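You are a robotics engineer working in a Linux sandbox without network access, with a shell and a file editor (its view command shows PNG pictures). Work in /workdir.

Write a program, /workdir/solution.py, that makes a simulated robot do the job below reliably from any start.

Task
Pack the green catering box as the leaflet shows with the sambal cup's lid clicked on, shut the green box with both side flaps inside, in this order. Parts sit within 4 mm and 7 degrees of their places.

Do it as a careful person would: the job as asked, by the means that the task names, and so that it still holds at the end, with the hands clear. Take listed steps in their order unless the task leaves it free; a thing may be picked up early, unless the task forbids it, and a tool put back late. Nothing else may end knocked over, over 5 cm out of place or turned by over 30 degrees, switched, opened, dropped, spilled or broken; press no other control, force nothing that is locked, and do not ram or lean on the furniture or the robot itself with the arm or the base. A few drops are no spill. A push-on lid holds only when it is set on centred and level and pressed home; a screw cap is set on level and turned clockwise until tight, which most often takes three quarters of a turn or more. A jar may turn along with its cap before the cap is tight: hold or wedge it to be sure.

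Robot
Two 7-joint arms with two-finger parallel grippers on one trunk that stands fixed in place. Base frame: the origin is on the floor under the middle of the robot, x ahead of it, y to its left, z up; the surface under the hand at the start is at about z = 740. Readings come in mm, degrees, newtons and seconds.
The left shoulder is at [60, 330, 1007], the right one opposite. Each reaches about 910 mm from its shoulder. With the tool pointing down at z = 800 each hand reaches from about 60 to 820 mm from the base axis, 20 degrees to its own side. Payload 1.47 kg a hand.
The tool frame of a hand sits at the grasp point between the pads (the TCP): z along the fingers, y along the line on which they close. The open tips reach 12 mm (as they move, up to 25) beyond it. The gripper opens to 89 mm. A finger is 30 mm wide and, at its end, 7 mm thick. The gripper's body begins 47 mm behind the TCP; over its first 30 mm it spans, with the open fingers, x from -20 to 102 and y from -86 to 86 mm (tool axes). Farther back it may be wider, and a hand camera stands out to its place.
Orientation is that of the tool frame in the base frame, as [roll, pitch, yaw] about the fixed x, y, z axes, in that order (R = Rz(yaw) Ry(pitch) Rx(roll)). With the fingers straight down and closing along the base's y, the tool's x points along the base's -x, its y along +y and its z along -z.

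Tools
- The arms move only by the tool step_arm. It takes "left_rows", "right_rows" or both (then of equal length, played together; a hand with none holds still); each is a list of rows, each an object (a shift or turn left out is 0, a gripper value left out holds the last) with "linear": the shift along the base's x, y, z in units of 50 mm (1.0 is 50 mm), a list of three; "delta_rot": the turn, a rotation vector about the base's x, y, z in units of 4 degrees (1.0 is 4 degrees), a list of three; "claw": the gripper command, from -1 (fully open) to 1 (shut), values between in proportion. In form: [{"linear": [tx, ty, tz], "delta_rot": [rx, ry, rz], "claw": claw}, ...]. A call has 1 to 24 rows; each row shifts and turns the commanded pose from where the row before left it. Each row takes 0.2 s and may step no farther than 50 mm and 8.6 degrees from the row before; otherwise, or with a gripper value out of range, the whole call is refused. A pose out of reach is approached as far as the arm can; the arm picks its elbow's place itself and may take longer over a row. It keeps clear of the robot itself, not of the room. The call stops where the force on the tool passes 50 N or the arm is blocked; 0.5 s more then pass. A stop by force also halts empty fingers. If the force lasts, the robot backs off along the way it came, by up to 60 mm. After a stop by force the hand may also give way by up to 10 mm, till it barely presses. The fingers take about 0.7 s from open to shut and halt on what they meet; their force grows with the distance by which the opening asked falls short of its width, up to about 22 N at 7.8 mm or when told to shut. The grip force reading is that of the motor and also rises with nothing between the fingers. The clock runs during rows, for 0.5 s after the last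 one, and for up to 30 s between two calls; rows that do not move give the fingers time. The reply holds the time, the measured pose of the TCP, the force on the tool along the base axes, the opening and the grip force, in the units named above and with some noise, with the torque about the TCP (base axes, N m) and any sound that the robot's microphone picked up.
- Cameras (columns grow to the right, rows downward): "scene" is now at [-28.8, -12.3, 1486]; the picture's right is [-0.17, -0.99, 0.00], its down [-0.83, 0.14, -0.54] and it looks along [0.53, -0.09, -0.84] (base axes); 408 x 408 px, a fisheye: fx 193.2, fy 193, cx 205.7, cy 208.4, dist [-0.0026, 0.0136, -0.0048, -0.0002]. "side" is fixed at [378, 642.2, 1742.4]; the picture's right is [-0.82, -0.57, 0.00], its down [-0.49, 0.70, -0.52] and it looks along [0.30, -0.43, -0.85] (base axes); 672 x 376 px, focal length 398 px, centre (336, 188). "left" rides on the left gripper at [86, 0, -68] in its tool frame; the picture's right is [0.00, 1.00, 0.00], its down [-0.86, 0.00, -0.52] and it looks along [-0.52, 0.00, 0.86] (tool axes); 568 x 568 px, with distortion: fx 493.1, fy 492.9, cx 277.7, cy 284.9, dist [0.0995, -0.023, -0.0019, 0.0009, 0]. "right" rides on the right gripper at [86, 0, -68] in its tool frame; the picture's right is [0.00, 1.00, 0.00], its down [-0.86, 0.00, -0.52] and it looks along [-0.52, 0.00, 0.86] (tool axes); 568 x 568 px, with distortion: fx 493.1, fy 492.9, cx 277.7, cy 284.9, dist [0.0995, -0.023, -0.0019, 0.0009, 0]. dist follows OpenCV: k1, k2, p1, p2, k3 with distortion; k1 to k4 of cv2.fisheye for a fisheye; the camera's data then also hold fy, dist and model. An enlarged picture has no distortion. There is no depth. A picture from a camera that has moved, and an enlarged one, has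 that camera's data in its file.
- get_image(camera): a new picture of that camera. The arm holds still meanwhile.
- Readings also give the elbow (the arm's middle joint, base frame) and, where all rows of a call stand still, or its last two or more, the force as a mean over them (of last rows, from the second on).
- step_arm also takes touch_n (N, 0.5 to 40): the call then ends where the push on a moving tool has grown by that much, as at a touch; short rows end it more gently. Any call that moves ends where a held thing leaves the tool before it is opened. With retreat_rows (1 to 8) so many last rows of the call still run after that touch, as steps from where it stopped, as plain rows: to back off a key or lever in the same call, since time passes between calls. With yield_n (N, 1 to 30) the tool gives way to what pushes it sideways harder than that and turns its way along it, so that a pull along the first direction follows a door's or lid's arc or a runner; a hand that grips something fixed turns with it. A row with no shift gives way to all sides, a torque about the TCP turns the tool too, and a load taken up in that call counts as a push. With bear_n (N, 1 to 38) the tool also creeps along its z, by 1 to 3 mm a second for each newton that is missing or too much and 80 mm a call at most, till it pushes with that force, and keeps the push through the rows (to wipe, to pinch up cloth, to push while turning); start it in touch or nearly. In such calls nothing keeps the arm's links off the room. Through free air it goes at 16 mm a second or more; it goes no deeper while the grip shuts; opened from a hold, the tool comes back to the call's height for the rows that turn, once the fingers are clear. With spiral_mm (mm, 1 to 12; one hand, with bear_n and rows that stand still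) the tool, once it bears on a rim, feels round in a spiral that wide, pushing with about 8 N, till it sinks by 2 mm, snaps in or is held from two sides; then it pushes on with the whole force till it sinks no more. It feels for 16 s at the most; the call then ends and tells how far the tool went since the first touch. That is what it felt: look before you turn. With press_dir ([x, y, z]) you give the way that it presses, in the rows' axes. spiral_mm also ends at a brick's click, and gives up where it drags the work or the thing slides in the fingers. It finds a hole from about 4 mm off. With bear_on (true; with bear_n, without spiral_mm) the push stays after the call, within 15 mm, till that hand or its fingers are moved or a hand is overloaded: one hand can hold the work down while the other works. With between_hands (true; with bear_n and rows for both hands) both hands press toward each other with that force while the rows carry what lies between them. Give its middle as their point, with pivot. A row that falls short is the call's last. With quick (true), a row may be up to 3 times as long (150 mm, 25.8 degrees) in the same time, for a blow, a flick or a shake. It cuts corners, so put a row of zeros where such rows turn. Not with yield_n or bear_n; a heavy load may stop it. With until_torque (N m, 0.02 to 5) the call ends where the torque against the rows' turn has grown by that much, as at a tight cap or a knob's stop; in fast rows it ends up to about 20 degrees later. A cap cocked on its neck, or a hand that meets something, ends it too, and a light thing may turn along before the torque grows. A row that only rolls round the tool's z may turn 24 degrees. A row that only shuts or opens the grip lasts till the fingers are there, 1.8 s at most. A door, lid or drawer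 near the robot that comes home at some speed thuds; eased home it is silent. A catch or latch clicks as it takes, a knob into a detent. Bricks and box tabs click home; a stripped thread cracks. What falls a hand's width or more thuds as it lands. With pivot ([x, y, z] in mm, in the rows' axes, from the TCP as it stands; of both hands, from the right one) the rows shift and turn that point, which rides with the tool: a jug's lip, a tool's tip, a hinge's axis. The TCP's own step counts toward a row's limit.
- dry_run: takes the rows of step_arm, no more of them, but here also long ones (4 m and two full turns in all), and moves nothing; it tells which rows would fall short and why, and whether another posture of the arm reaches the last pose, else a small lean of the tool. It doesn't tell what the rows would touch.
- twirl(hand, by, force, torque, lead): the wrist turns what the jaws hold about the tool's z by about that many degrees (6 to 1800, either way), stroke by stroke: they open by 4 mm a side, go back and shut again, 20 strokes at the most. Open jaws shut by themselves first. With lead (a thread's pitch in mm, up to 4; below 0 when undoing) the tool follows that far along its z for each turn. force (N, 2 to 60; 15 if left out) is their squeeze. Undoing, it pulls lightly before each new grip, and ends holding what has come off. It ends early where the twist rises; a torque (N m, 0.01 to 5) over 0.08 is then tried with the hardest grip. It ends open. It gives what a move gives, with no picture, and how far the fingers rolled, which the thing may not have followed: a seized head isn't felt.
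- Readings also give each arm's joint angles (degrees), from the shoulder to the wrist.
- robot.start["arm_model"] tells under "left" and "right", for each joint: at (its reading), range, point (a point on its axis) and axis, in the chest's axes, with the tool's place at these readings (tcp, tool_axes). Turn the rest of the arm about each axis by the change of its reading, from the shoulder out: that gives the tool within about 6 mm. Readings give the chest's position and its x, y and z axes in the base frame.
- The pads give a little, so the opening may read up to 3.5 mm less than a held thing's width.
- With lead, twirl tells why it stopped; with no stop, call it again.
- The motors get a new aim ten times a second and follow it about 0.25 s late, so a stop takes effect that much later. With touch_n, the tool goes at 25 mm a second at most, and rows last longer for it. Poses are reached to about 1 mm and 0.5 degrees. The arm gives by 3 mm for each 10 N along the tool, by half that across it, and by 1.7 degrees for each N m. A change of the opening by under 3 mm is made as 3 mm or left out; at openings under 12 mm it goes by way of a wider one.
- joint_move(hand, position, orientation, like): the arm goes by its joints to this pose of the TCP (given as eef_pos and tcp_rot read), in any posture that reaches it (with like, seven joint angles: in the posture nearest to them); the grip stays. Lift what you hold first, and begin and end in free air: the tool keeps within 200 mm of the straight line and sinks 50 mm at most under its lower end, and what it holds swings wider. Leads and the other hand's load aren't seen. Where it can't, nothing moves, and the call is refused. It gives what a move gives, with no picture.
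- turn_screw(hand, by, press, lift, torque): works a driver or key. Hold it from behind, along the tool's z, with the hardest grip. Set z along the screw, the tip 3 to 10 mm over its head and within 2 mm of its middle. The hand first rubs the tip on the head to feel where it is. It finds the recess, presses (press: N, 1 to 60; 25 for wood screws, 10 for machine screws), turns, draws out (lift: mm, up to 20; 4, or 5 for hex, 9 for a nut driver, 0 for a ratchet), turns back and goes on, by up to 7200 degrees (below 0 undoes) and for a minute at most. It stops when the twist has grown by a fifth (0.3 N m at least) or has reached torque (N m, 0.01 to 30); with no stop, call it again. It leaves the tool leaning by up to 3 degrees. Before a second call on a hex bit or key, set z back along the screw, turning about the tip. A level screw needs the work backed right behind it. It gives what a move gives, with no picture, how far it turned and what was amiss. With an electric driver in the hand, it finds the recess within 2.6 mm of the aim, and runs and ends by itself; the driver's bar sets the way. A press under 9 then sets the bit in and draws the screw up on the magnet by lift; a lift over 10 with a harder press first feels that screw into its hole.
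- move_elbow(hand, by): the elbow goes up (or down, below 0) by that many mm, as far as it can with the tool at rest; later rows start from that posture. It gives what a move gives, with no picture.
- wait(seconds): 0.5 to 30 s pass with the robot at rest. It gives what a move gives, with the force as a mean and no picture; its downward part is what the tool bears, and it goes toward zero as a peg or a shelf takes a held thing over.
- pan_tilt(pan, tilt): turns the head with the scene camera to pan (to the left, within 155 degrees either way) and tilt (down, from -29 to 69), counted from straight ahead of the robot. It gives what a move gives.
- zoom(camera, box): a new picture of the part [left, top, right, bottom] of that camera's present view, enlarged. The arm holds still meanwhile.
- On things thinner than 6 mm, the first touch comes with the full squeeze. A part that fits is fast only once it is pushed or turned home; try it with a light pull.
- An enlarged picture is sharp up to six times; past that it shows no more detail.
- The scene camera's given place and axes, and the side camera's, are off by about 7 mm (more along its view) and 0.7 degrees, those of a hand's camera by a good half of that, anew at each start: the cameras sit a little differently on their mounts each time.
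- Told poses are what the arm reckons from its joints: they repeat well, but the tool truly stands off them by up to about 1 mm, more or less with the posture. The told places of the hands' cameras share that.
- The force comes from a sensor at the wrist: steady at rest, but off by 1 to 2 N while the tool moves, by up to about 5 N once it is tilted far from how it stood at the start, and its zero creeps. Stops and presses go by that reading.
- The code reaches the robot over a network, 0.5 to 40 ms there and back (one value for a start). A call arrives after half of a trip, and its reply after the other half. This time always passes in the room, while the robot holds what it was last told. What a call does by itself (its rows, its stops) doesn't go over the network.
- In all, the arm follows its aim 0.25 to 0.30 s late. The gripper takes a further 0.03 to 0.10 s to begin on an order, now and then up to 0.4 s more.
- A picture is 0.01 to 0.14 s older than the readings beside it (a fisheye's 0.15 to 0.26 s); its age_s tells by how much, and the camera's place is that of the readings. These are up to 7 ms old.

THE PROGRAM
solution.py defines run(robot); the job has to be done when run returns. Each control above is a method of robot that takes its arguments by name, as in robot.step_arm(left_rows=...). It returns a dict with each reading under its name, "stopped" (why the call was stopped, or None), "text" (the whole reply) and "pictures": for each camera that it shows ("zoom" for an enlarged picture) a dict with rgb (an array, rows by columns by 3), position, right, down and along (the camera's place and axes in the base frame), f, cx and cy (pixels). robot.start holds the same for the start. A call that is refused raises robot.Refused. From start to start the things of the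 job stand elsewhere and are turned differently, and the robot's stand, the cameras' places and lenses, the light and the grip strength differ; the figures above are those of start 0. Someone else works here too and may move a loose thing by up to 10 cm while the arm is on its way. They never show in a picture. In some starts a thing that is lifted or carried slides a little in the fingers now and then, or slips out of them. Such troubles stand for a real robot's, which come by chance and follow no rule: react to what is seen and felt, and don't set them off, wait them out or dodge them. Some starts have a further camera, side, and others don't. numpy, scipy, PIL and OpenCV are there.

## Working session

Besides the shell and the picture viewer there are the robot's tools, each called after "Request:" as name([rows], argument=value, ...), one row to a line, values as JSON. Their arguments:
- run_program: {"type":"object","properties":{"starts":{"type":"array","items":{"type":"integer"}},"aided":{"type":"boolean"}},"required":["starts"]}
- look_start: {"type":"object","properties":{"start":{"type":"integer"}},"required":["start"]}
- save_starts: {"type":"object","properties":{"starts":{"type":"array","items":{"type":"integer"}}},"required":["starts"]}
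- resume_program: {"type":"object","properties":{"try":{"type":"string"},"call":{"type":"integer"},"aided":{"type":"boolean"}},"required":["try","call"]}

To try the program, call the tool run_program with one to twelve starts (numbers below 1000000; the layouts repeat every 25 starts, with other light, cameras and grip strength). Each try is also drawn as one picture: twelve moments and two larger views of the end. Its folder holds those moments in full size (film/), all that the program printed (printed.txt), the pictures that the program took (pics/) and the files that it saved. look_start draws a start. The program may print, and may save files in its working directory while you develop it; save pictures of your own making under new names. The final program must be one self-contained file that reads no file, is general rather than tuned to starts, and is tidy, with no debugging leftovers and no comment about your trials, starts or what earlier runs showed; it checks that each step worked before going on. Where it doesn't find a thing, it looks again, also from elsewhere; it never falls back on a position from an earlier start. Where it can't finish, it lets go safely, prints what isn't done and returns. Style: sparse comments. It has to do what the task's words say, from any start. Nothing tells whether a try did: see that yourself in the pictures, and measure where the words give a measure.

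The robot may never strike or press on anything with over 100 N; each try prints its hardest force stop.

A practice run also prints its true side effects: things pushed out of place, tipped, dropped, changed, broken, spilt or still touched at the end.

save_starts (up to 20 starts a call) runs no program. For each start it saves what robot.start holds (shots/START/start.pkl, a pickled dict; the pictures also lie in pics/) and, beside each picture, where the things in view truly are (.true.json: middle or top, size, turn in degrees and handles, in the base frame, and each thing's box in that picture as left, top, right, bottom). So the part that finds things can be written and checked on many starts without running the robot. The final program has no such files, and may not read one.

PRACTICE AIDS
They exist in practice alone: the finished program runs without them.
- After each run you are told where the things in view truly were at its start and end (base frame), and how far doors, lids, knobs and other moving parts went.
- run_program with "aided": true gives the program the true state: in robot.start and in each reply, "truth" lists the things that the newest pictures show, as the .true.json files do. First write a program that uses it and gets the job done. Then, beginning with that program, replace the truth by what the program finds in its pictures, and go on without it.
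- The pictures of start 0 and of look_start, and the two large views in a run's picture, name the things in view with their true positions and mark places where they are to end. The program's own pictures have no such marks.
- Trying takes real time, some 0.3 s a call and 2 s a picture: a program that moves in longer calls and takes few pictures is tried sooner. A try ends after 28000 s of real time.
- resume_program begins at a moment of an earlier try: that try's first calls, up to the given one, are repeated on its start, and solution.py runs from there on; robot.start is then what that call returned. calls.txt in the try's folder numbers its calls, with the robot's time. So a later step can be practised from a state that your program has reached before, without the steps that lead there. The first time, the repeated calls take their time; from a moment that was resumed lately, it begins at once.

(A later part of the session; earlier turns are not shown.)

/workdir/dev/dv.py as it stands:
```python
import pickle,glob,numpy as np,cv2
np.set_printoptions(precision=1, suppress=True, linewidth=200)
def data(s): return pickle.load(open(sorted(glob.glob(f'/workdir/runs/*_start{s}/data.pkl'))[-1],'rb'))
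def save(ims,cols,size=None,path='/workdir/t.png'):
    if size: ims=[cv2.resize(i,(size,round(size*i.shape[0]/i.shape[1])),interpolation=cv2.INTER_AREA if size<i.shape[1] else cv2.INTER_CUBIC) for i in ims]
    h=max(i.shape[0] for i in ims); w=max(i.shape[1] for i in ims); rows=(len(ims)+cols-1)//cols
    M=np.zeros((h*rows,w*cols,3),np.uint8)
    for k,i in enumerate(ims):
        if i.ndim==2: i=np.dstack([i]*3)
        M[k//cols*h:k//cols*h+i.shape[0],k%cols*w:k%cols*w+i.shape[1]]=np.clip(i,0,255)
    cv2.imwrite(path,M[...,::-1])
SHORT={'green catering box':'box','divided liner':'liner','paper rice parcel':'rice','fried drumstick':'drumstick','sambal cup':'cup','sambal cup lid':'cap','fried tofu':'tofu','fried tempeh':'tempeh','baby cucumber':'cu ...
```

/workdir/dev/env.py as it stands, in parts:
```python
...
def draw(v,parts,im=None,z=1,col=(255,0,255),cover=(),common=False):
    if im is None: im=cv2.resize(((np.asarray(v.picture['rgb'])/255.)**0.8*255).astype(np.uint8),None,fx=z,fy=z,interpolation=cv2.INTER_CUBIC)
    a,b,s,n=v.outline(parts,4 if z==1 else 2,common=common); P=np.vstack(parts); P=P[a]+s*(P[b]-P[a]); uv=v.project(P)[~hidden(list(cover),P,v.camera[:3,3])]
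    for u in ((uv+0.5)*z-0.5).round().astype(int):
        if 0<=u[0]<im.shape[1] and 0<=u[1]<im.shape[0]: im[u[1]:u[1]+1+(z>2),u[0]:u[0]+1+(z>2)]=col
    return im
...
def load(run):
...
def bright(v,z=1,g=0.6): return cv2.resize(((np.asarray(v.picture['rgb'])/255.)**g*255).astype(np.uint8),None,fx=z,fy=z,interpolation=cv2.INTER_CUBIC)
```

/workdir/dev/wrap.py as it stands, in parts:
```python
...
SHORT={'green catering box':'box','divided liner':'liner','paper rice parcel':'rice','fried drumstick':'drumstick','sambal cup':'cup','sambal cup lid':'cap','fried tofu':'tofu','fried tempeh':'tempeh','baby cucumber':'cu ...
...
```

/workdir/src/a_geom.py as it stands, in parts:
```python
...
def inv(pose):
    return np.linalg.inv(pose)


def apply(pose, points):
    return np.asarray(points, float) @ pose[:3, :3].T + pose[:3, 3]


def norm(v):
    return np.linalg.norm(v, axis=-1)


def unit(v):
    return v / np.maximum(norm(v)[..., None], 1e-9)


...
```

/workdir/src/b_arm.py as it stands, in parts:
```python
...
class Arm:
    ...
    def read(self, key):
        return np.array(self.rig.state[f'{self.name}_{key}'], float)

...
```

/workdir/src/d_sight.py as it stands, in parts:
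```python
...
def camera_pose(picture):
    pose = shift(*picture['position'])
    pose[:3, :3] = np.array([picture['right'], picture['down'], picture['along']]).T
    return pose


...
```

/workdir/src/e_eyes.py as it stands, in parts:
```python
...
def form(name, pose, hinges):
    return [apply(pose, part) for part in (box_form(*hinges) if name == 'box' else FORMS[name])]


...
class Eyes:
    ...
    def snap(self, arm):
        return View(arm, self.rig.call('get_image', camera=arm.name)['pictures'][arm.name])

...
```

Request:
run_program(starts=[1,6,11,2], aided=true)

```text
start 1: the program ran to its end; ended at 184 s after 107 calls; force stops 0; side effects: meal chicken is still touched; picture: runs/021_start1/film.png
truly, at the start (base frame, mm): green catering box middle [616.0, 5.0, 769.0], turned 97.0 degrees; divided liner middle [415.0, 288.0, 753.0], turned -171.0 degrees; paper rice parcel middle [703.0, 417.0, 764.0], turned -83.0 degrees; baby cucumber middle [684.0, -200.0, 756.0], turned -32.0 degrees; fried drumstick middle [717.0, 308.0, 760.0], turned -75.0 degrees; sambal cup middle [772.0, 139.0, 755.0], turned 128.0 degrees; fried tofu middle [659.0, -260.0, 758.0], turned -117.0 degrees; fried tempeh middle [635.0, -319.0, 760.0], turned -108.0 degrees; sambal cup lid middle [509.0, -171.0, 745.0], turned -100.0 degrees; lid side flap middle [548.0, -128.0, 856.0], turned to -0.0 degrees (shut 101.0, open 0.0); box lid middle [530.0, -7.0, 865.0], turned to -8.1 degrees (shut 97.0, open 0.0); lid side flap middle [516.0, 116.0, 856.0], turned to -0.0 degrees (shut 101.0, open 0.0); shallow steel dish middle [659.0, -260.0, 746.0], turned -112.0 degrees; shallow steel dish middle [711.0, 353.0, 746.0], turned -83.0 degrees
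truly, at the end (base frame, mm): green catering box middle [467.0, 35.0, 769.0], turned -91.0 degrees; divided liner middle [467.0, 30.0, 754.0], turned -91.0 degrees; paper rice parcel middle [703.0, 417.0, 764.0], turned -83.0 degrees; baby cucumber middle [684.0, -200.0, 756.0], turned -32.0 degrees; fried drumstick middle [429.0, 381.0, 1114.0], turned 93.0 degrees; sambal cup middle [772.0, 139.0, 755.0], turned 128.0 degrees; fried tofu middle [659.0, -260.0, 758.0], turned -117.0 degrees; fried tempeh middle [635.0, -319.0, 760.0], turned -108.0 degrees; sambal cup lid middle [509.0, -171.0, 745.0], turned -100.0 degrees; lid side flap middle [551.0, -89.0, 856.0], turned to -0.0 degrees (shut 101.0, open 0.0); box lid middle [556.0, 34.0, 864.0], turned to -9.5 degrees (shut 97.0, open 0.0); lid side flap middle [555.0, 157.0, 856.0], turned to -0.0 degrees (shut 101.0, open 0.0)
truly, parts that move: lid side flap turns from 101 (shut) to 0 (open) degrees: -0 at the start, -0 to -0 on the way, -0 at the end; box lid turns from 97 (shut) to 0 (open) degrees: -8.1 at the start, -9.5 to -8.1 on the way, -9.5 at the end; lid side flap turns from 101 (shut) to 0 (open) degrees: -0 at the start, -0 to -0 on the way, -0 at the end; lid side flap turns from 101 (shut) to 0 (open) degrees: -0 at the start, -0 to -0 on the way, -0 at the end; lid side flap turns from 101 (shut) to 0 (open) degrees: -0 at the start, -0 to -0 on the way, -0 at the end; lid side flap turns from 101 (shut) to 0 (open) degrees: -0 at the start, -0 to -0 on the way, -0 at the end; lid side flap turns from 101 (shut) to 0 (open) degrees: -0 at the start, -0 to -0 on the way, -0 at the end; lid side flap turns from 101 (shut) to 0 (open) degrees: -0 at the start, -0 to -0 on the way, -0 at the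 end
Trying again: the box is not where it was
Not done: stopped in row 17 (right hand): the arm was blocked (forearm on something outside); the commanded pose is now the measured one
t=184 cpu=24 line[ 5.   0.1 -0.5]0 drum[-376.2  -77.5  353.5]-176 rice[-330.3  211.6   -0.5]8 cup[-109.7  327.6   -4.5] cap[204.8  70.1 -27.5] tofu[249.2 222.1  -1. ]-26 temp[278.2 199.2  -0.5]-17 cucu[286.8 261.9  -1. ]59

start 6: the program ran to its end; ended at 91 s after 44 calls; force stops 0; side effects: none; picture: runs/021_start6/film.png
truly, at the start (base frame, mm): green catering box middle [519.0, -57.0, 769.0], turned 148.0 degrees; divided liner middle [445.0, 223.0, 753.0], turned 88.0 degrees; paper rice parcel middle [723.0, 285.0, 764.0], turned -113.0 degrees; baby cucumber middle [673.0, -334.0, 756.0], turned -16.0 degrees; fried drumstick middle [681.0, 184.0, 760.0], turned -105.0 degrees; sambal cup middle [523.0, -250.0, 755.0], turned -126.0 degrees; fried tofu middle [666.0, -398.0, 758.0], turned -101.0 degrees; fried tempeh middle [660.0, -461.0, 760.0], turned -92.0 degrees; sambal cup lid middle [710.0, -141.0, 745.0], turned 2.0 degrees; box lid middle [473.0, -130.0, 865.0], turned to -8.1 degrees (shut 97.0, open 0.0); lid side flap middle [370.0, -63.0, 856.0], turned to -0.0 degrees (shut 101.0, open 0.0); lid side flap middle [578.0, -194.0, 856.0], turned to -0.0 degrees (shut 101.0, open 0.0); shallow steel dish middle [698.0, 225.0, 746.0], turned -113.0 degrees
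truly, at the end (base frame, mm): green catering box middle [519.0, -57.0, 769.0], turned 148.0 degrees; divided liner middle [445.0, 223.0, 753.0], turned 88.0 degrees; paper rice parcel middle [723.0, 285.0, 764.0], turned -113.0 degrees; baby cucumber middle [673.0, -334.0, 756.0], turned -16.0 degrees; fried drumstick middle [681.0, 184.0, 760.0], turned -105.0 degrees; sambal cup middle [523.0, -250.0, 755.0], turned -126.0 degrees; fried tofu middle [666.0, -398.0, 758.0], turned -101.0 degrees; fried tempeh middle [660.0, -461.0, 760.0], turned -92.0 degrees; sambal cup lid middle [710.0, -141.0, 745.0], turned 2.0 degrees; lid side flap middle [578.0, -194.0, 856.0], turned to -0.0 degrees (shut 101.0, open 0.0); box lid middle [473.0, -130.0, 865.0], turned to -8.1 degrees (shut 97.0, open 0.0); shallow steel dish middle [698.0, 225.0, 746.0], turned -113.0 degrees; lid side flap middle [370.0, -63.0, 856.0], turned to -0.0 degrees (shut 101.0, open 0.0)
truly, parts that move: box lid turns from 97 (shut) to 0 (open) degrees: -8.1 at the start, -8.1 to -8.1 on the way, -8.1 at the end; lid side flap turns from 101 (shut) to 0 (open) degrees: -0 at the start, -0 to -0 on the way, -0 at the end; lid side flap turns from 101 (shut) to 0 (open) degrees: -0 at the start, -0 to -0 on the way, -0 at the end
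Trying again: the box is not where it was
Not done: the box was not found
t=91 cpu=39 line[ 211.1 -198.2   -1.5]-60 drum[ -40.6 -323.7   -0.5]107 rice[  64.  -415.8   -0.5]-81 cup[-106.1  186.1   -4.5] cap[-206.9   -5.5  -27.5] tofu[-347.8  236.3   -1. ]-69 temp[-406.5  292.9   -0.5]-60 cucu[-221.8  194.1   -1. ]16

start 11: the program ran to its end; ended at 498 s after 324 calls; force stops 0; side effects: meal tofu broken; pressed on wall tiles with the arm or base; picture: runs/021_start11/film.png
truly, at the start (base frame, mm): green catering box middle [560.0, 6.0, 769.0], turned -16.0 degrees; divided liner middle [484.0, 232.0, 753.0], turned -105.0 degrees; paper rice parcel middle [735.0, 320.0, 764.0], turned -81.0 degrees; baby cucumber middle [769.0, -221.0, 756.0], turned -5.0 degrees; fried drumstick middle [752.0, 212.0, 760.0], turned -73.0 degrees; sambal cup middle [452.0, -209.0, 755.0], turned 15.0 degrees; fried tofu middle [775.0, -285.0, 758.0], turned -90.0 degrees; fried tempeh middle [780.0, -348.0, 760.0], turned -81.0 degrees; sambal cup lid middle [774.0, -18.0, 745.0], turned -177.0 degrees; lid side flap middle [465.0, 122.0, 856.0], turned to -0.0 degrees (shut 101.0, open 0.0); box lid middle [584.0, 89.0, 865.0], turned to -8.1 degrees (shut 97.0, open 0.0); lid side flap middle [701.0, 53.0, 856.0], turned to -0.0 degrees (shut 101.0, open 0.0)
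truly, at the end (base frame, mm): green catering box middle [498.0, -34.0, 769.0], turned -90.0 degrees; divided liner middle [496.0, -34.0, 754.0], turned -90.0 degrees; paper rice parcel middle [515.0, 21.0, 763.0], turned -90.0 degrees; baby cucumber middle [769.0, -221.0, 756.0], turned -5.0 degrees; fried drumstick middle [533.0, -61.0, 760.0], turned -88.0 degrees; sambal cup middle [474.0, -33.0, 758.0], turned 50.0 degrees; fried tofu middle [470.0, -73.0, 758.0], turned -88.0 degrees; fried tempeh middle [780.0, -348.0, 760.0], turned -81.0 degrees; sambal cup lid middle [474.0, -33.0, 772.0], turned -127.0 degrees; lid side flap middle [584.0, 88.0, 856.0], turned to -0.0 degrees (shut 101.0, open 0.0); box lid middle [586.0, -35.0, 864.0], turned to -8.9 degrees (shut 97.0, open 0.0); lid side flap middle [583.0, -158.0, 856.0], turned to -0.0 degrees (shut 101.0, open 0.0)
truly, parts that move: lid side flap turns from 101 (shut) to 0 (open) degrees: -0 at the start, -0 to -0 on the way, -0 at the end; box lid turns from 97 (shut) to 0 (open) degrees: -8.1 at the start, -10.4 to -8.1 on the way, -8.9 at the end; lid side flap turns from 101 (shut) to 0 (open) degrees: -0 at the start, -0 to -0 on the way, -0 at the end; lid side flap turns from 101 (shut) to 0 (open) degrees: -0 at the start, -0 to -0 on the way, -0 at the end; lid side flap turns from 101 (shut) to 0 (open) degrees: -0 at the start, -0 to -0 on the way, -0 at the end; lid side flap turns from 101 (shut) to 0 (open) degrees: -0 at the start, -0 to -0 on the way, -0 at the end; lid side flap turns from 101 (shut) to 0 (open) degrees: -0 at the start, -0 to -0 on the way, -0 at the end; lid side flap turns from 101 (shut) to 0 (open) degrees: -0 at the start, -0 to -0 on the way, -0 at the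 end
Trying again: the cap is not between the fingers
Trying again: the tofu slipped out of the fingers
Trying again: the tofu is not between the fingers
Trying again: stopped in row 9 (right hand): the arm was blocked (forearm on something outside); the commanded pose is now the measured one
Trying again: the tofu is out of reach
Not done: the tofu is out of reach
t=498 cpu=60 line[ 0.  -2.  -0.5]0 drum[-3.9  1.5 -0.5]2 rice[ 0.8 -0.7 -1.5]-0 cup[-1.4  0.5 -1.5] cap[-1.4  0.5 -0.5] tofu[-3.4 -3.  -1. ]2 temp[241.2 307.   -0.5]9 cucu[242.6 311.8  -1. ]85

start 2: the program ran to its end; ended at 139 s after 76 calls; force stops 0; side effects: none; picture: runs/021_start2/film.png
truly, at the start (base frame, mm): green catering box middle [413.0, 93.0, 769.0], turned 41.0 degrees; divided liner middle [543.0, 384.0, 753.0], turned -62.0 degrees; paper rice parcel middle [736.0, 353.0, 764.0], turned -91.0 degrees; baby cucumber middle [648.0, -221.0, 756.0], turned -17.0 degrees; fried drumstick middle [735.0, 243.0, 760.0], turned -83.0 degrees; sambal cup middle [537.0, -82.0, 755.0], turned 150.0 degrees; fried tofu middle [640.0, -285.0, 758.0], turned -102.0 degrees; fried tempeh middle [633.0, -348.0, 760.0], turned -93.0 degrees; sambal cup lid middle [636.0, 93.0, 745.0], turned -65.0 degrees; lid side flap middle [451.0, 237.0, 856.0], turned to -0.0 degrees (shut 101.0, open 0.0); box lid middle [357.0, 158.0, 865.0], turned to -8.1 degrees (shut 97.0, open 0.0); lid side flap middle [265.0, 77.0, 856.0], turned to -0.0 degrees (shut 101.0, open 0.0); shallow steel dish middle [735.0, 288.0, 746.0], turned -91.0 degrees
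truly, at the end (base frame, mm): green catering box middle [370.0, 0.0, 769.0], turned -105.0 degrees; divided liner middle [429.0, 296.0, 755.0], turned 76.0 degrees; paper rice parcel middle [736.0, 353.0, 764.0], turned -91.0 degrees; baby cucumber middle [648.0, -221.0, 756.0], turned -17.0 degrees; fried drumstick middle [735.0, 243.0, 760.0], turned -83.0 degrees; sambal cup middle [537.0, -82.0, 755.0], turned 150.0 degrees; fried tofu middle [640.0, -285.0, 758.0], turned -102.0 degrees; fried tempeh middle [633.0, -348.0, 760.0], turned -93.0 degrees; sambal cup lid middle [636.0, 93.0, 745.0], turned -65.0 degrees; lid side flap middle [421.0, -141.0, 856.0], turned to -0.0 degrees (shut 101.0, open 0.0); lid side flap middle [485.0, 96.0, 856.0], turned to -0.0 degrees (shut 101.0, open 0.0); box lid middle [455.0, -23.0, 864.0], turned to -9.7 degrees (shut 97.0, open 0.0)
truly, parts that move: lid side flap turns from 101 (shut) to 0 (open) degrees: -0 at the start, -0 to -0 on the way, -0 at the end; box lid turns from 97 (shut) to 0 (open) degrees: -8.1 at the start, -9.7 to -8.1 on the way, -9.7 at the end; lid side flap turns from 101 (shut) to 0 (open) degrees: -0 at the start, -0 to -0 on the way, -0 at the end; lid side flap turns from 101 (shut) to 0 (open) degrees: -0 at the start, -0 to -0 on the way, -0 at the end; lid side flap turns from 101 (shut) to 0 (open) degrees: -0 at the start, -0 to -0 on the way, -0 at the end; lid side flap turns from 101 (shut) to 0 (open) degrees: -0 at the start, -0 to -0 on the way, -0 at the end; lid side flap turns from 101 (shut) to 0 (open) degrees: -0 at the start, -0 to -0 on the way, -0 at the end; lid side flap turns from 101 (shut) to 0 (open) degrees: -0 at the start, -0 to -0 on the way, -0 at the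 end
Trying again: the box is not where it was
Not done: the liner slipped out of the fingers
t=139 cpu=26 line[-301.2  -19.6   -0.5]-179 drum[-360.1  256.2   -0.5]22 rice[-379.9  244.5   -0.5]14 cup[ 35.6 207.   -4.5] cap[-159.1  257.4  -27.5] tofu[163.  359.6  -1. ]3 temp[195.3 369.1  -0.5]12 cucu[197.1 366.5  -1. ]88
```

```bash
cd /workdir; for s in 6 2 1; do echo == $s; grep -v "search\|calibrate" runs/021_start$s/log.txt | cut -c1-190 | grep -v "TROUBLE in \(pack\|set_box\)"; done; grep "search box" runs/021_start6/log.txt | tr '\n' ';' | cut -c1-900
```

```text
== 6
[14 18]   mounts [-3.5  0.  -2.1  0.4 -0.2 -0.2] [-4.2 -3.2 -3.3  2.2 -0.2 -3.5] 
[14 18]   mounts [-3.3 -0.1 -2.1  1.1 -0.9  0.1] [-4.5 -3.8 -3.   1.4 -3.7 -4.2] err [248.9 640.6  -0.5] -147.9
[14 18]   mounts [-3.4 -0.2 -2.1  1.  -1.2  0. ] [-4.4 -3.9 -3.   1.4 -4.3 -4.1] err [248.8 640.5  -0.5] -147.9
[14 18] set_box
[14 18] take box
[16 39] EXTRA move_elbow {'right hand out of reach, approached as far as the arm can': 'row 1'}
[16 39] TEXT move_elbow right hand out of reach, approached as far as the arm can: row 1
[16 39]   elbow right -20.5 -> -20.5 0.4
[18 43]   fit box [8] 0.11 moved 3.3 err [269.8 628.6  -0.5] -146.0 [105.7  -0.1  -1.3]
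[18 43]   took False left 0/0 cost 11 width 88.8 force 0.0
[18 43] hunt box
[20 46] EXTRA move_elbow {'left hand out of reach, approached as far as the arm can': 'row 1'}
[20 46] TEXT move_elbow left hand out of reach, approached as far as the arm can: row 1
[20 46]   elbow left -45.3 -> -45.0 1.2
[23 48] EXTRA move_elbow {'left hand out of reach, approached as far as the arm can': 'row 1'}
[23 48]   elbow left -14.5 -> -14.6 0.5
[34 69] EXTRA move_elbow {'left hand out of reach, approached as far as the arm can': 'row 1'}
[34 69]   elbow left 59.3 -> 42.9 0.4
[37 75] EXTRA move_elbow {'left hand out of reach, approached as far as the arm can': 'row 1'}
[37 75]   elbow left 24.1 -> 9.9 0.4
[40 81] EXTRA move_elbow {'left hand out of reach, approached as far as the arm can': 'row 1'}
[40 81]   elbow left 18.0 -> 17.9 1.0
[43 91] EXTRA move_elbow {'left hand out of reach, approached as far as the arm can': 'row 1'}
[43 91]   elbow left -25.6 -> -22.6 0.2
[44 91] TROUBLE in hunt the box was not found
== 2
[14 20]   mounts [ 0.1 -0.7 -3.7 -1.6  0.   2.4] [ 2.2 -2.2 -1.3  2.5 -0.3 -2.3] 
[14 20]   mounts [ 0.4 -0.4 -3.8 -1.   1.4  3.4] [ 2.8 -2.2 -1.3  4.8 -0.3 -0.8] err [ 0.6 -1.1 -0.5] -0.3
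[14 20]   mounts [ 0.4 -0.4 -3.8 -0.8  1.4  3.4] [ 2.9 -2.2 -1.3  5.  -0.3 -0.7] err [ 0.7 -1.  -0.5] -0.3
[14 20] set_box
[14 20] take box
[16 47] EXTRA move_elbow {'right hand out of reach, approached as far as the arm can': 'row 1'}
[16 47] TEXT move_elbow right hand out of reach, approached as far as the arm can: row 1
[16 47]   elbow right -20.1 -> -20.1 0.3
[18 51]   fit box [8] 0.95 moved 0.6 err [ 0.1 -1.1 -0.5] -0.4 [104.7   1.3  -0.3]
[19 53]   grip 24 23.5 0.0
[21 57] EXTRA move_elbow {'left hand out of reach, approached as far as the arm can': 'row 1'}
[21 57] TEXT move_elbow left hand out of reach, approached as far as the arm can: row 1
[21 57]   elbow left 17.1 -> 17.1 0.6
[22 57]   fit box [8, 9] 0.73 moved 0.2 err [ 0.2 -1.2 -0.5] -0.4 [104.8   1.4  -0.5]
[27 63]   grip 0 0.3 16.1
[28 63]   held 10 err [-0.3  1.7 -0.3] 0.7 tilt 0 0.3 16.1
[29 64]   took True left 0/0 cost 15 width 0.3 force 15.9
[29 64] put left
[31 69] EXTRA move_elbow {'left hand out of reach, approached as far as the arm can': 'row 1'}
[31 69]   elbow left 24.8 -> 24.8 0.2
[32 69]   held 11 err [-1.6  0.3 -0.5] 0.6 tilt 0 0.3 16.5
[41 83] EXTRA move_elbow {'left hand out of reach, approached as far as the arm can': 'row 1'}
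[41 83]   elbow left 26.5 -> 19.9 0.5
[44 88] EXTRA move_elbow {'left hand out of reach, approached as far as the arm can': 'row 1'}
[44 88]   elbow left 80.5 -> 99.9 0.5
[48 94] EXTRA move_elbow {'right hand out of reach, approached as far as the arm can': 'row 1'}
[48 94]   elbow right 39.0 -> 39.0 0.6
[53 102] EXTRA move_elbow {'right hand out of reach, approached as far as the arm can': 'row 1'}
[53 102]   elbow right -38.8 -> -38.7 0.2
[54 102]   fit box [12, 13, 14, 15, 16, 17] 0.76 moved 0.8 err [ 0.7  0.3 -0.5] -0.3 [106.4   0.5   1.4]
[54 102]   mounts [ 0.1 -0.4 -3.8 -1.7  1.7  2.7] [ 3.2 -2.4 -1.2  5.9 -1.5  0.4] err [ 1.1  0.3 -0.5] -0.3
[54 102] pack liner
[54 102] take liner
[57 111] EXTRA move_elbow {'right hand out of reach, approached as far as the arm can': 'row 1'}
[57 111]   elbow right -21.5 -> -21.5 0.3
[59 114]   fit liner [18] 0.90 moved 1.6 err [-0.4  0.2 -0. ] -0.4 
[60 115]   grip 18 17.9 0.1
[62 119] EXTRA move_elbow {'left hand out of reach, approached as far as the arm can': 'row 1'}
[62 119]   elbow left -17.5 -> -17.6 0.4
[63 119]   fit liner [19] 0.87 moved 0.5 err [-0.5 -0.1 -0.4] -0.4 
[63 119]   fit liner [18, 19] 0.87 moved 0.2 err [-0.3  0.  -0. ] -0.4 
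[68 125]   grip 0 2.0 17.6
[69 125]   held 20 err [-0.7 -0.1  0.1] 0.6 tilt 0 2.0 17.6
[70 126]   took True left 0/0 cost 9 width 2.0 force 17.9
[70 126] put left
[72 130]   held 21 err [-1.  -0.1 -0.3] -0.1 tilt 0 2.0 17.2
[73 130]   fit box [22] 0.35 moved 3.0 err [ 3.4  2.2 -0.5] -0.4 [105.6   2.1   1.4]
[73 130] TROUBLE in put the box is not where it was
[74 131] inspect
[76 139] STOP step_arm stopped in row 9 (left hand): the held thing left the tool; the commanded pose is now the measured one l[3,-14,-13,104,13,98,66] r[8,-17,-22,107,13,94,78]
[76 139] EXTRA step_arm {'heard': 'thud', 'stopped in row 9 (left hand)': 'the held thing left the tool; the commanded pose is now the measured one'}
[76 139] TEXT step_arm heard: thud
[76 139] TROUBLE in inspect the liner slipped out of the fingers
== 1
[14 21]   mounts [ 0.7 -3.5  3.1 -2.5 -0.5  1.5] [ 4.   2.  -4.6 -0.6 -0.3  1.6] 
[14 21]   mounts [ 0.5 -4.6  3.5 -3.5 -6.5  1.2] [ 5.2  2.8 -4.7  2.9  3.7  5.6] 
[14 21]   mounts [ 0.4 -4.6  3.5 -4.1 -7.   1.2] [ 5.3  2.7 -4.7  3.3  3.4  5.7] err [-0.7  0.5 -0.5] 0.3
[14 21] set_box
[14 21] take box
[16 43] EXTRA move_elbow {'right hand out of reach, approached as far as the arm can': 'row 1'}
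[16 43] TEXT move_elbow right hand out of reach, approached as far as the arm can: row 1
[16 43]   elbow right -19.9 -> -20.0 0.2
[18 47]   fit box [8] 0.99 moved 1.1 err [-0.4 -0.5 -0.5] 0.3 [104.9   0.2   0.1]
[19 49]   grip 24 23.7 0.1
[21 51]   fit box [8, 9] 0.82 moved 0.4 err [-0.1 -0.4 -0.5] 0.5 [104.8  -0.1   0.6]
[25 57]   grip 0 1.5 23.7
[26 57]   held 10 err [ 0.5 -2.6 -1.4] 0.5 tilt 1 1.5 23.7
[27 59]   took True left 270/0 cost 29 width 1.5 force 23.8
[27 59] put left
[29 65] EXTRA move_elbow {'left hand out of reach, approached as far as the arm can': 'row 1'}
[29 65] TEXT move_elbow left hand out of reach, approached as far as the arm can: row 1
[29 65]   elbow left 34.3 -> 24.2 0.7
[30 65]   held 11 err [ 0.2 -1.7 -2. ] 1.1 tilt 1 1.5 23.9
[36 74] EXTRA move_elbow {'left hand out of reach, approached as far as the arm can': 'row 1'}
[36 74]   elbow left 17.1 -> 17.1 0.5
[40 79] EXTRA move_elbow {'left hand out of reach, approached as far as the arm can': 'row 1'}
[40 79]   elbow left 36.2 -> 29.6 0.5
[43 82] EXTRA move_elbow {'left hand out of reach, approached as far as the arm can': 'row 1'}
[43 82]   elbow left 79.2 -> 82.2 0.7
[46 86] EXTRA move_elbow {'left hand out of reach, approached as far as the arm can': 'row 1'}
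[46 86]   elbow left 12.3 -> 12.3 0.5
[48 90] EXTRA move_elbow {'right hand out of reach, approached as far as the arm can': 'row 1'}
[48 90]   elbow right 27.0 -> 27.0 0.5
[53 95] EXTRA move_elbow {'right hand out of reach, approached as far as the arm can': 'row 1'}
[53 95]   elbow right -19.5 -> -19.4 0.6
[54 95]   fit box [12, 13, 14, 15, 16, 17] 0.80 moved 1.3 err [ 0.5  0.1 -0.5] 0.1 [106.4   1.1   0.7]
[54 95]   mounts [ 0.1 -4.5  3.5 -4.9 -6.2  0. ] [ 5.2  2.9 -4.8  3.4  4.2  5.3] err [ 0.3  0.4 -0.5] 0.2
[54 95] pack liner
[54 95] take liner
[57 104] EXTRA move_elbow {'right hand out of reach, approached as far as the arm can': 'row 1'}
[57 104]   elbow right -25.4 -> -25.4 0.2
[59 108] EXTRA move_elbow {'left hand out of reach, approached as far as the arm can': 'row 1'}
[59 108]   elbow left 27.8 -> 14.1 0.4
[60 108]   fit liner [18] 0.95 moved 1.2 err [-0.8 -0.  -0. ] -0.3 
[61 110]   grip 18 17.8 0.1
[63 114] EXTRA move_elbow {'left hand out of reach, approached as far as the arm can': 'row 1'}
[63 114]   elbow left -41.2 -> -41.3 0.2
[64 114]   fit liner [19] 0.86 moved 0.8 err [-1.3 -0.6 -0.2] -0.1 
[64 114]   fit liner [18, 19] 0.87 moved 0.4 err [-1.1 -0.3  0. ] -0.2 
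[69 121]   grip 0 1.9 24.4
[70 121]   held 20 err [-1.6 -0.9 -0. ] 0.8 tilt 0 1.9 24.4
[71 122]   took True left 90/0 cost 19 width 1.9 force 24.0
[71 122] put left
[73 127] EXTRA move_elbow {'left hand out of reach, approached as far as the arm can': 'row 1'}
[73 127]   elbow left -14.2 -> -14.2 1.0
[74 127]   held 21 err [-1.3  0.9 -0.3] 0.2 tilt 0 1.9 24.0
[75 127]   fit box [22] 0.89 moved 3.9 err [ 4.3  0.5 -0.5] -0.1 [105.7   0.5   1.2]
[81 134] inspect
[83 140] EXTRA move_elbow {'left hand out of reach, approached as far as the arm can': 'row 1'}
[83 140]   elbow left -73.8 -> -33.6 0.3
[87 148] EXTRA move_elbow {'left hand out of reach, approached as far as the arm can': 'row 1'}
[87 148]   elbow left 68.2 -> 33.1 0.2
[88 148]   fit box [23, 24] 0.81 moved 4.0 err [ 0.2  0.9 -0.5] 0.2 [104.8   0.9   0.1]
[88 148]   fit liner [23, 24] 0.61 moved 3.0 err [-2.  -0.3 -0. ] -0.2 
[88 148]   RESULT line[ 5.   0.1 -0.5]0 l[11,-18,33,146,-22,25,55] r[12,-18,-25,106,12,94,79]
[88 148] pack drumstick
[88 148] take drumstick
[90 152] EXTRA move_elbow {'left hand out of reach, approached as far as the arm can': 'row 1'}
[90 152]   elbow left 49.0 -> 49.0 0.4
[91 152]   fit drumstick [25] 0.91 moved 0.8 err [-0.3 -0.   0. ] -0.6 
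[94 162] EXTRA move_elbow {'left hand out of reach, approached as far as the arm can': 'row 1'}
[94 162]   elbow left 56.7 -> 15.9 1.0
[95 162]   fit drumstick [26] 0.80 moved 2.1 err [0.7 0.4 1.8] -0.1 
[95 162]   fit drumstick [25, 26] 0.75 moved 1.1 err [0.1 0.5 0.9] -0.2 
[99 168]   grip 36 38.5 5.5
[100 168]   held 27 err [-0.1  2.3  0.8] -0.2 tilt 0 38.5 5.5
[101 169]   took True left 0/0 cost 58 width 38.5 force 5.7
[101 169] put left
[103 174] EXTRA move_elbow {'left hand out of reach, approached as far as the arm can': 'row 1'}
[103 174]   elbow left 32.3 -> 32.3 0.2
[104 174]   held 28 err [-0.1  0.9  0.2] -0.1 tilt 0 38.5 5.5
[104 174]   fit box [28] 0.39 moved 1.0 err [-0.8  0.8 -0.5] 0.3 [104.8   0.9   0.1]
[104 174] TROUBLE in put the box is not where it was
[105 175] inspect
[107 184] STOP step_arm stopped in row 17 (right hand): the arm was blocked (forearm on something outside); the commanded pose is now the measured one l[-22,-15,2,105,19,96,72] r[41,-38,-9,1
[107 184] EXTRA step_arm {'the right forearm leant on something, up to 23 N': '', 'stops so far': 1, 'stopped in row 17 (right hand)': 'the arm was blocked (forearm on something outside); th
[107 184] TEXT step_arm the right forearm leant on something, up to 23 N
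[107 184] TEXT step_arm stops so far: 1
[107 184] TROUBLE in inspect stopped in row 17 (right hand): the arm was blocked (forearm on something outside); the commanded pose is now the measured one
[14 18]   search box 8 0.76 err [248.5 640.   -0.5] -147.9;[24 48]   search box 2 0.29 err [-157.  -648.9   -0.5] 32.3;[26 52]   search box 3 0.41 err [ -85.2 -640.2   -0.5] 32.3;[28 55]   search box 4 0.43 err [  11.2 -647.1   -0.5] 32.2;[30 59]   search box 5 0.43 err [  11.2 -647.1   -0.5] 32.2;[32 63]   search box 6 0.43 err [  11.2 -647.1   -0.5] 32.2;[35 69]   search box 7 0.41 err [-75.  647.   -0.5] -147.8;[38 75]   search box 8 0.32 err [  27.8 -640.6   -0.5] 31.5;[41 81]   search box 9 0.32 err [  27.8 -640.6   -0.5] 31.5;[44 91]   search box 10 0.32 err [  27.8 -640.6   -0.5] 31.5;
```

```bash
cd /workdir; grep "STOP" runs/021_start1/log.txt | cut -c130-; sed -n '/pack cap/,$p' runs/021_start11/log.txt | grep -v "search\|calibrate\|move_elbow\|TROUBLE in \(pack\|set_box\)\|EXTRA\|fit \(box\|liner\|rice\|drum\)" | cut -c1-230; python3 - <<'E'
exec(open('/workdir/dev/env.py').read())
ims=[]
for run,i in (('021_start2',22),('021_start1',22),('021_start1',28)):
    rig,V=load(run); v=V[i]; ims.append(draw(v,form('box',v.T['box'],(107,0,0)),bright(v),cover=v.near))
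import glob
f=sorted(glob.glob('/workdir/runs/021_start1/film/*')); print(f[-4:])
ims+=[cv2.imread(p)[...,::-1] for p in f[-3:]]
save(ims,3,520)
E
```

```text
 now the measured one l[-22,-15,2,105,19,96,72] r[41,-38,-9,132,-14,56,16]
[181 272] pack cap
[181 272] take cap
[183 277]   fit cap [43] 0.92 moved 2.6 err [-3.2 -1.4  0. ]  
[186 282]   elbow right -24.7 -> -17.6 0.3
[187 282]   fit cap [44] 0.94 moved 3.0 err [-1.2  0.5 -1.1]  
[187 282]   fit cap [43, 44] 0.71 moved 3.1 err [-1.   0.6 -0. ]  
[191 287]   grip 37 36.9 0.1
[192 288] TROUBLE in take the cap is not between the fingers
[193 290] hunt cap
[198 297]   elbow right -15.4 -> -15.4 0.3
[199 297] pack cap
[199 297] take cap
[201 303]   elbow right -38.5 -> -28.2 0.1
[204 311]   elbow left 146.5 -> 157.9 1.3
[205 311]   fit cap [47] 0.96 moved 0.8 err [-1.2 -0.7 -0. ]  
[208 315]   elbow left 132.6 -> 153.2 0.9
[209 315]   fit cap [48] 1.00 moved 1.4 err [-0.5 -0.5 -1.2]  
[209 315]   fit cap [47, 48] 0.93 moved 0.8 err [-0.4 -0.6 -0. ]  
[214 321]   grip 37 45.0 21.3
[215 321]   held 49 err [ 1.2  0.8 -0.4]  tilt 1 45.0 21.3
[216 323]   took True left 120/32 cost 73 width 45.0 force 22.0
[216 323] put left
[219 333]   elbow left 102.8 -> 167.5 1.5
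[220 333]   held 50 err [ 0.6 -0.3 -0.1]  tilt 1 45.0 21.7
[220 333]   fit cup [50] 0.00 moved 0.0 err [ 1.6 -0.2  0.8]  
[224 339] TEXT step_arm heard: snap
[224 339]   press 25 [  2.1  -3.1 -17.7] [-1.9  3.4 18.7] 45.0 snap
[226 342] inspect
[228 353]   elbow left 85.7 -> 90.6 0.2
[232 360]   elbow left 147.6 -> 147.6 0.5
[233 360]   fit cap [51, 52] 0.97 moved 3.9 err [ 1.2 -1.2  0.1]  
[233 360]   RESULT cap[ 2.6 -0.5 -0.5] l[-100,2,148,132,-40,30,68] r[17,-18,-28,107,11,93,80]
[233 360] pack tofu
[233 360] take tofu
[235 365]   elbow left 128.7 -> 149.5 0.4
[237 369]   fit tofu [53] 0.98 moved 1.2 err [0.5 0.9 0.5] 0.0 
[238 370]   grip 44 44.0 0.1
[240 372]   fit tofu [54] 0.84 moved 0.7 err [0.8 0.7 1.1] -0.1 
[240 372]   fit tofu [53, 54] 0.89 moved 0.4 err [0.7 0.9 0.8] -0.1 
[245 379]   grip 20 20.5 15.0
[246 379]   held 55 err [-2.2 -1.4  0.8] -2.1 tilt 0 20.5 15.0
[247 380] STOP step_arm stopped in row 2 (right hand): the held thing left the tool; the commanded pose is now the measured one l[-160,19,149,106,10,93,81] r[10,50,-9,72,8,46,0]
[247 380] TROUBLE in take the tofu slipped out of the fingers
[248 381] hunt tofu
[250 384]   elbow right 21.2 -> 21.1 1.0
[254 388]   elbow right 15.2 -> 15.2 0.6
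[255 388] pack tofu
[255 388] take tofu
[257 391]   elbow right 12.7 -> 12.7 0.4
[258 391]   fit tofu [58] 0.63 moved 0.5 err [-0.1  0.8  0.5] -0.6 
[259 392]   grip 44 44.0 0.0
[261 394]   fit tofu [59] 0.51 moved 2.7 err [2.6 0.7 0.3] -0.5 
[261 394]   fit tofu [58, 59] 0.54 moved 0.2 err [0.1 0.8 0.4] -0.3 
[266 402]   grip 20 20.5 0.0
[267 403]   grip 44 44.3 0.1
[267 403] TROUBLE in take the tofu is not between the fingers
[268 404] hunt tofu
[270 407]   elbow right 101.7 -> 103.2 2.4
[274 412]   elbow right 104.6 -> 162.5 1.1
[275 412] pack tofu
[275 412] take tofu
[277 416]   elbow right 149.7 -> 166.7 0.5
[278 416]   fit tofu [62] 0.61 moved 0.7 err [-1.3 -0.3  0.5] -0.5 
[279 418]   grip 44 43.7 0.0
[281 421]   elbow right 154.7 -> 164.7 1.9
[282 421]   fit tofu [63] 0.49 moved 0.7 err [-1.   0.3  0.5] -0.1 
[282 421]   fit tofu [62, 63] 0.54 moved 0.9 err [-1.1 -0.2  1.4] -0.1 
[287 427]   grip 20 20.5 1.8
[288 427]   held 64 err [-1.2 -0.1  1. ] -1.2 tilt 0 20.5 1.8
[289 429]   took True right 90/12 cost 58 width 20.5 force 1.0
[289 429] put right
[291 434]   elbow right 123.5 -> 123.6 0.1
[292 434]   held 65 err [-1.8 -0.6  0.5] -1.4 tilt 0 20.5 1.1
[294 437] STOP step_arm stopped in row 4 (right hand): the force on the tool changed by as much as was asked; the commanded pose now lies on the row's line, as far along as the tool got l[-160,19,149,106,10,93,81] r[-98,-20,133,13
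[296 439] inspect
[297 442] STOP step_arm stopped in row 9 (right hand): the arm was blocked (forearm on something outside); the commanded pose is now the measured one l[-160,19,149,107,10,93,82] r[-107,31,121,150,-50,30,30]
[297 442] TEXT step_arm the right forearm leant on something, up to 43 N
[297 442] TEXT step_arm hardest press of base, trunk or arm so far: 38 N
[297 442] TEXT step_arm stops so far: 1
[297 442] TROUBLE in inspect stopped in row 9 (right hand): the arm was blocked (forearm on something outside); the commanded pose is now the measured one
[297 442] hunt tofu
[298 446] STOP step_arm stopped in row 2 (right hand): the arm was blocked; the commanded pose is now the measured one l[-159,19,149,106,10,93,82] r[-111,32,124,151,-49,28,25]
[299 448] STOP step_arm stopped in row 4 (right hand): the arm was blocked; the commanded pose is now the measured one l[-159,19,149,106,10,93,82] r[-112,35,133,149,-44,34,26]
[300 450] STOP step_arm stopped in row 2 (right hand): the arm was blocked (forearm on something outside); the commanded pose is now the measured one l[-159,19,149,107,10,93,82] r[-115,36,138,150,-41,34,24]
[302 453]   elbow right 129.9 -> 140.9 0.6
[306 459]   elbow right 136.3 -> 143.6 0.5
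[308 464]   elbow left 153.5 -> 166.5 0.6
[309 464] pack tofu
[309 464] set_aside tofu
[309 464] TROUBLE in set_aside the tofu is out of reach
[309 464] hunt tofu
[311 476]   elbow left 137.4 -> 144.9 0.4
[312 480] STOP step_arm stopped in row 13 (right hand): the arm was blocked (forearm on something outside); the commanded pose is now the measured one l[-154,20,145,106,8,93,83] r[-136,46,158,140,-31,69,45]
[314 483]   elbow right 149.1 -> 156.5 0.6
[316 484] STOP step_arm stopped in row 2 (right hand): the arm was blocked (forearm on something outside); the commanded pose is now the measured one l[-154,20,145,107,8,93,83] r[-121,45,160,149,-26,44,19]
[318 487]   elbow right 141.1 -> 141.1 0.1
[321 493]   elbow right 137.3 -> 145.0 0.1
[323 498]   elbow left 152.8 -> 164.0 0.3
[324 498] pack tofu
[324 498] set_aside tofu
[324 498] TROUBLE in set_aside the tofu is out of reach
['/workdir/runs/021_start1/film/08_127s.png', '/workdir/runs/021_start1/film/09_146s.png', '/workdir/runs/021_start1/film/10_169s.png', '/workdir/runs/021_start1/film/11_184s.png']
```

View /workdir/t.png

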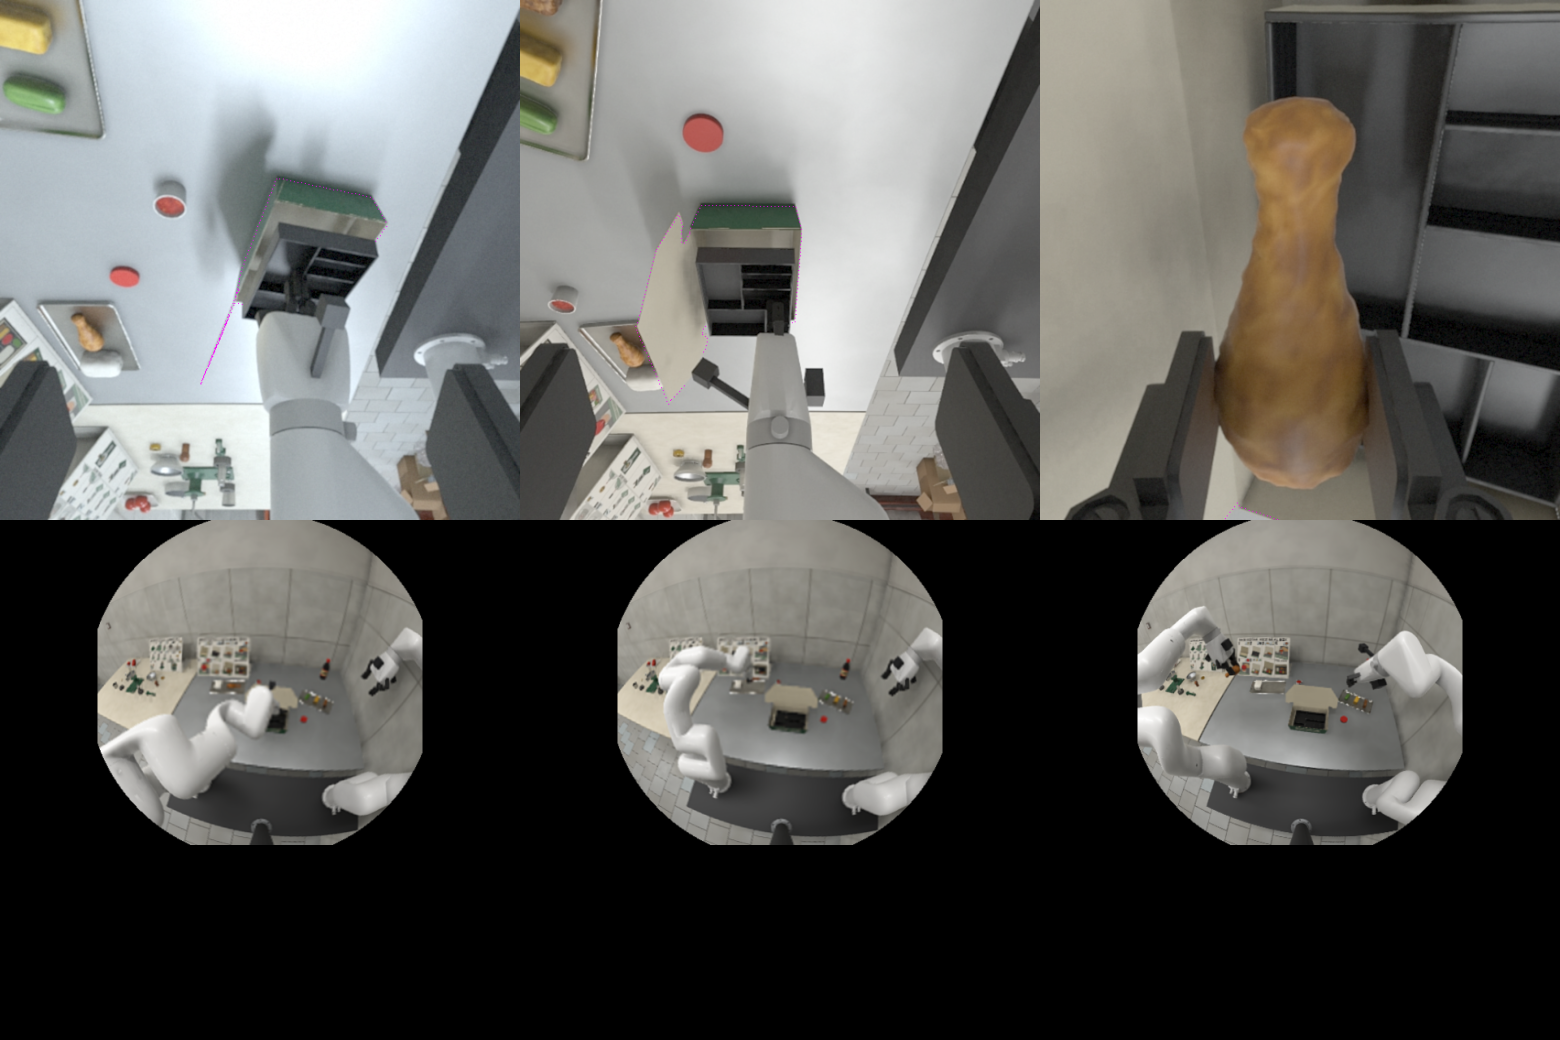

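```bash
cd /workdir
python3 - <<'E'
import json,glob,pickle,numpy as np
exec(open('/workdir/dev/env.py').read())
sizes={}
for s in range(25):
    T={}
    for f in glob.glob(f'shots/{s}/pics/*.true.json')+glob.glob(f'shots/{s}/*.true.json'):
        d=json.load(open(f)); d=d if isinstance(d,list) else d.get('things',d)
        for t in d: T.setdefault(t['name'],t)
    for n,t in T.items():
        if n in SHORT: sizes.setdefault(n,set()).add(tuple(t['size']))
    if s==0: print(list(T))
print(sizes)
import cv2
ims=[]
for s in (1,11,2,6,0,3,4,5):
    st=pickle.load(open(f'shots/{s}/start.pkl','rb')); p=st['pictures']['scene']; C=camera_pose(p)
    X,Y=np.meshgrid(np.arange(1100,-300,-4.),np.arange(900,-900,-4.),indexing='ij'); P=apply(inv(C),np.stack([X,Y,X*0+740],-1))
    th=np.arctan2(norm(P[...,:2]),P[...,2]); uv=unit(P[...,:2])*th[...,None]*p['f']+(p['cx'],p['cy'])
    im=cv2.remap(np.asarray(p['rgb']),uv.astype(np.float32),None,cv2.INTER_LINEAR)
    for y in (-500,-600,-700): im[::4,int((900-y)/4)]=(255,0,0)
    for x in (0,1000): im[int((1100-x)/4),::4]=(255,0,0)
    ims.append(im)
save(ims,4,390)
E
```

```text
['green catering box', 'divided liner', 'paper rice parcel', 'baby cucumber', 'fried drumstick', 'sambal cup', 'fried tofu', 'fried tempeh', 'sambal cup lid', 'lid side flap', 'box lid', 'shallow steel dish']
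{'green catering box': {(212.0, 139.0, 57.0)}, 'divided liner': {(176.0, 120.0, 26.0)}, 'paper rice parcel': {(54.0, 75.0, 40.0)}, 'baby cucumber': {(55.0, 26.0, 25.0)}, 'fried drumstick': {(98.0, 42.0, 32.0)}, 'sambal cup': {(40.0, 40.0, 30.0)}, 'fried tofu': {(27.0, 56.0, 29.0)}, 'fried tempeh': {(21.0, 57.0, 32.0)}, 'sambal cup lid': {(45.0, 45.0, 10.0)}}
```

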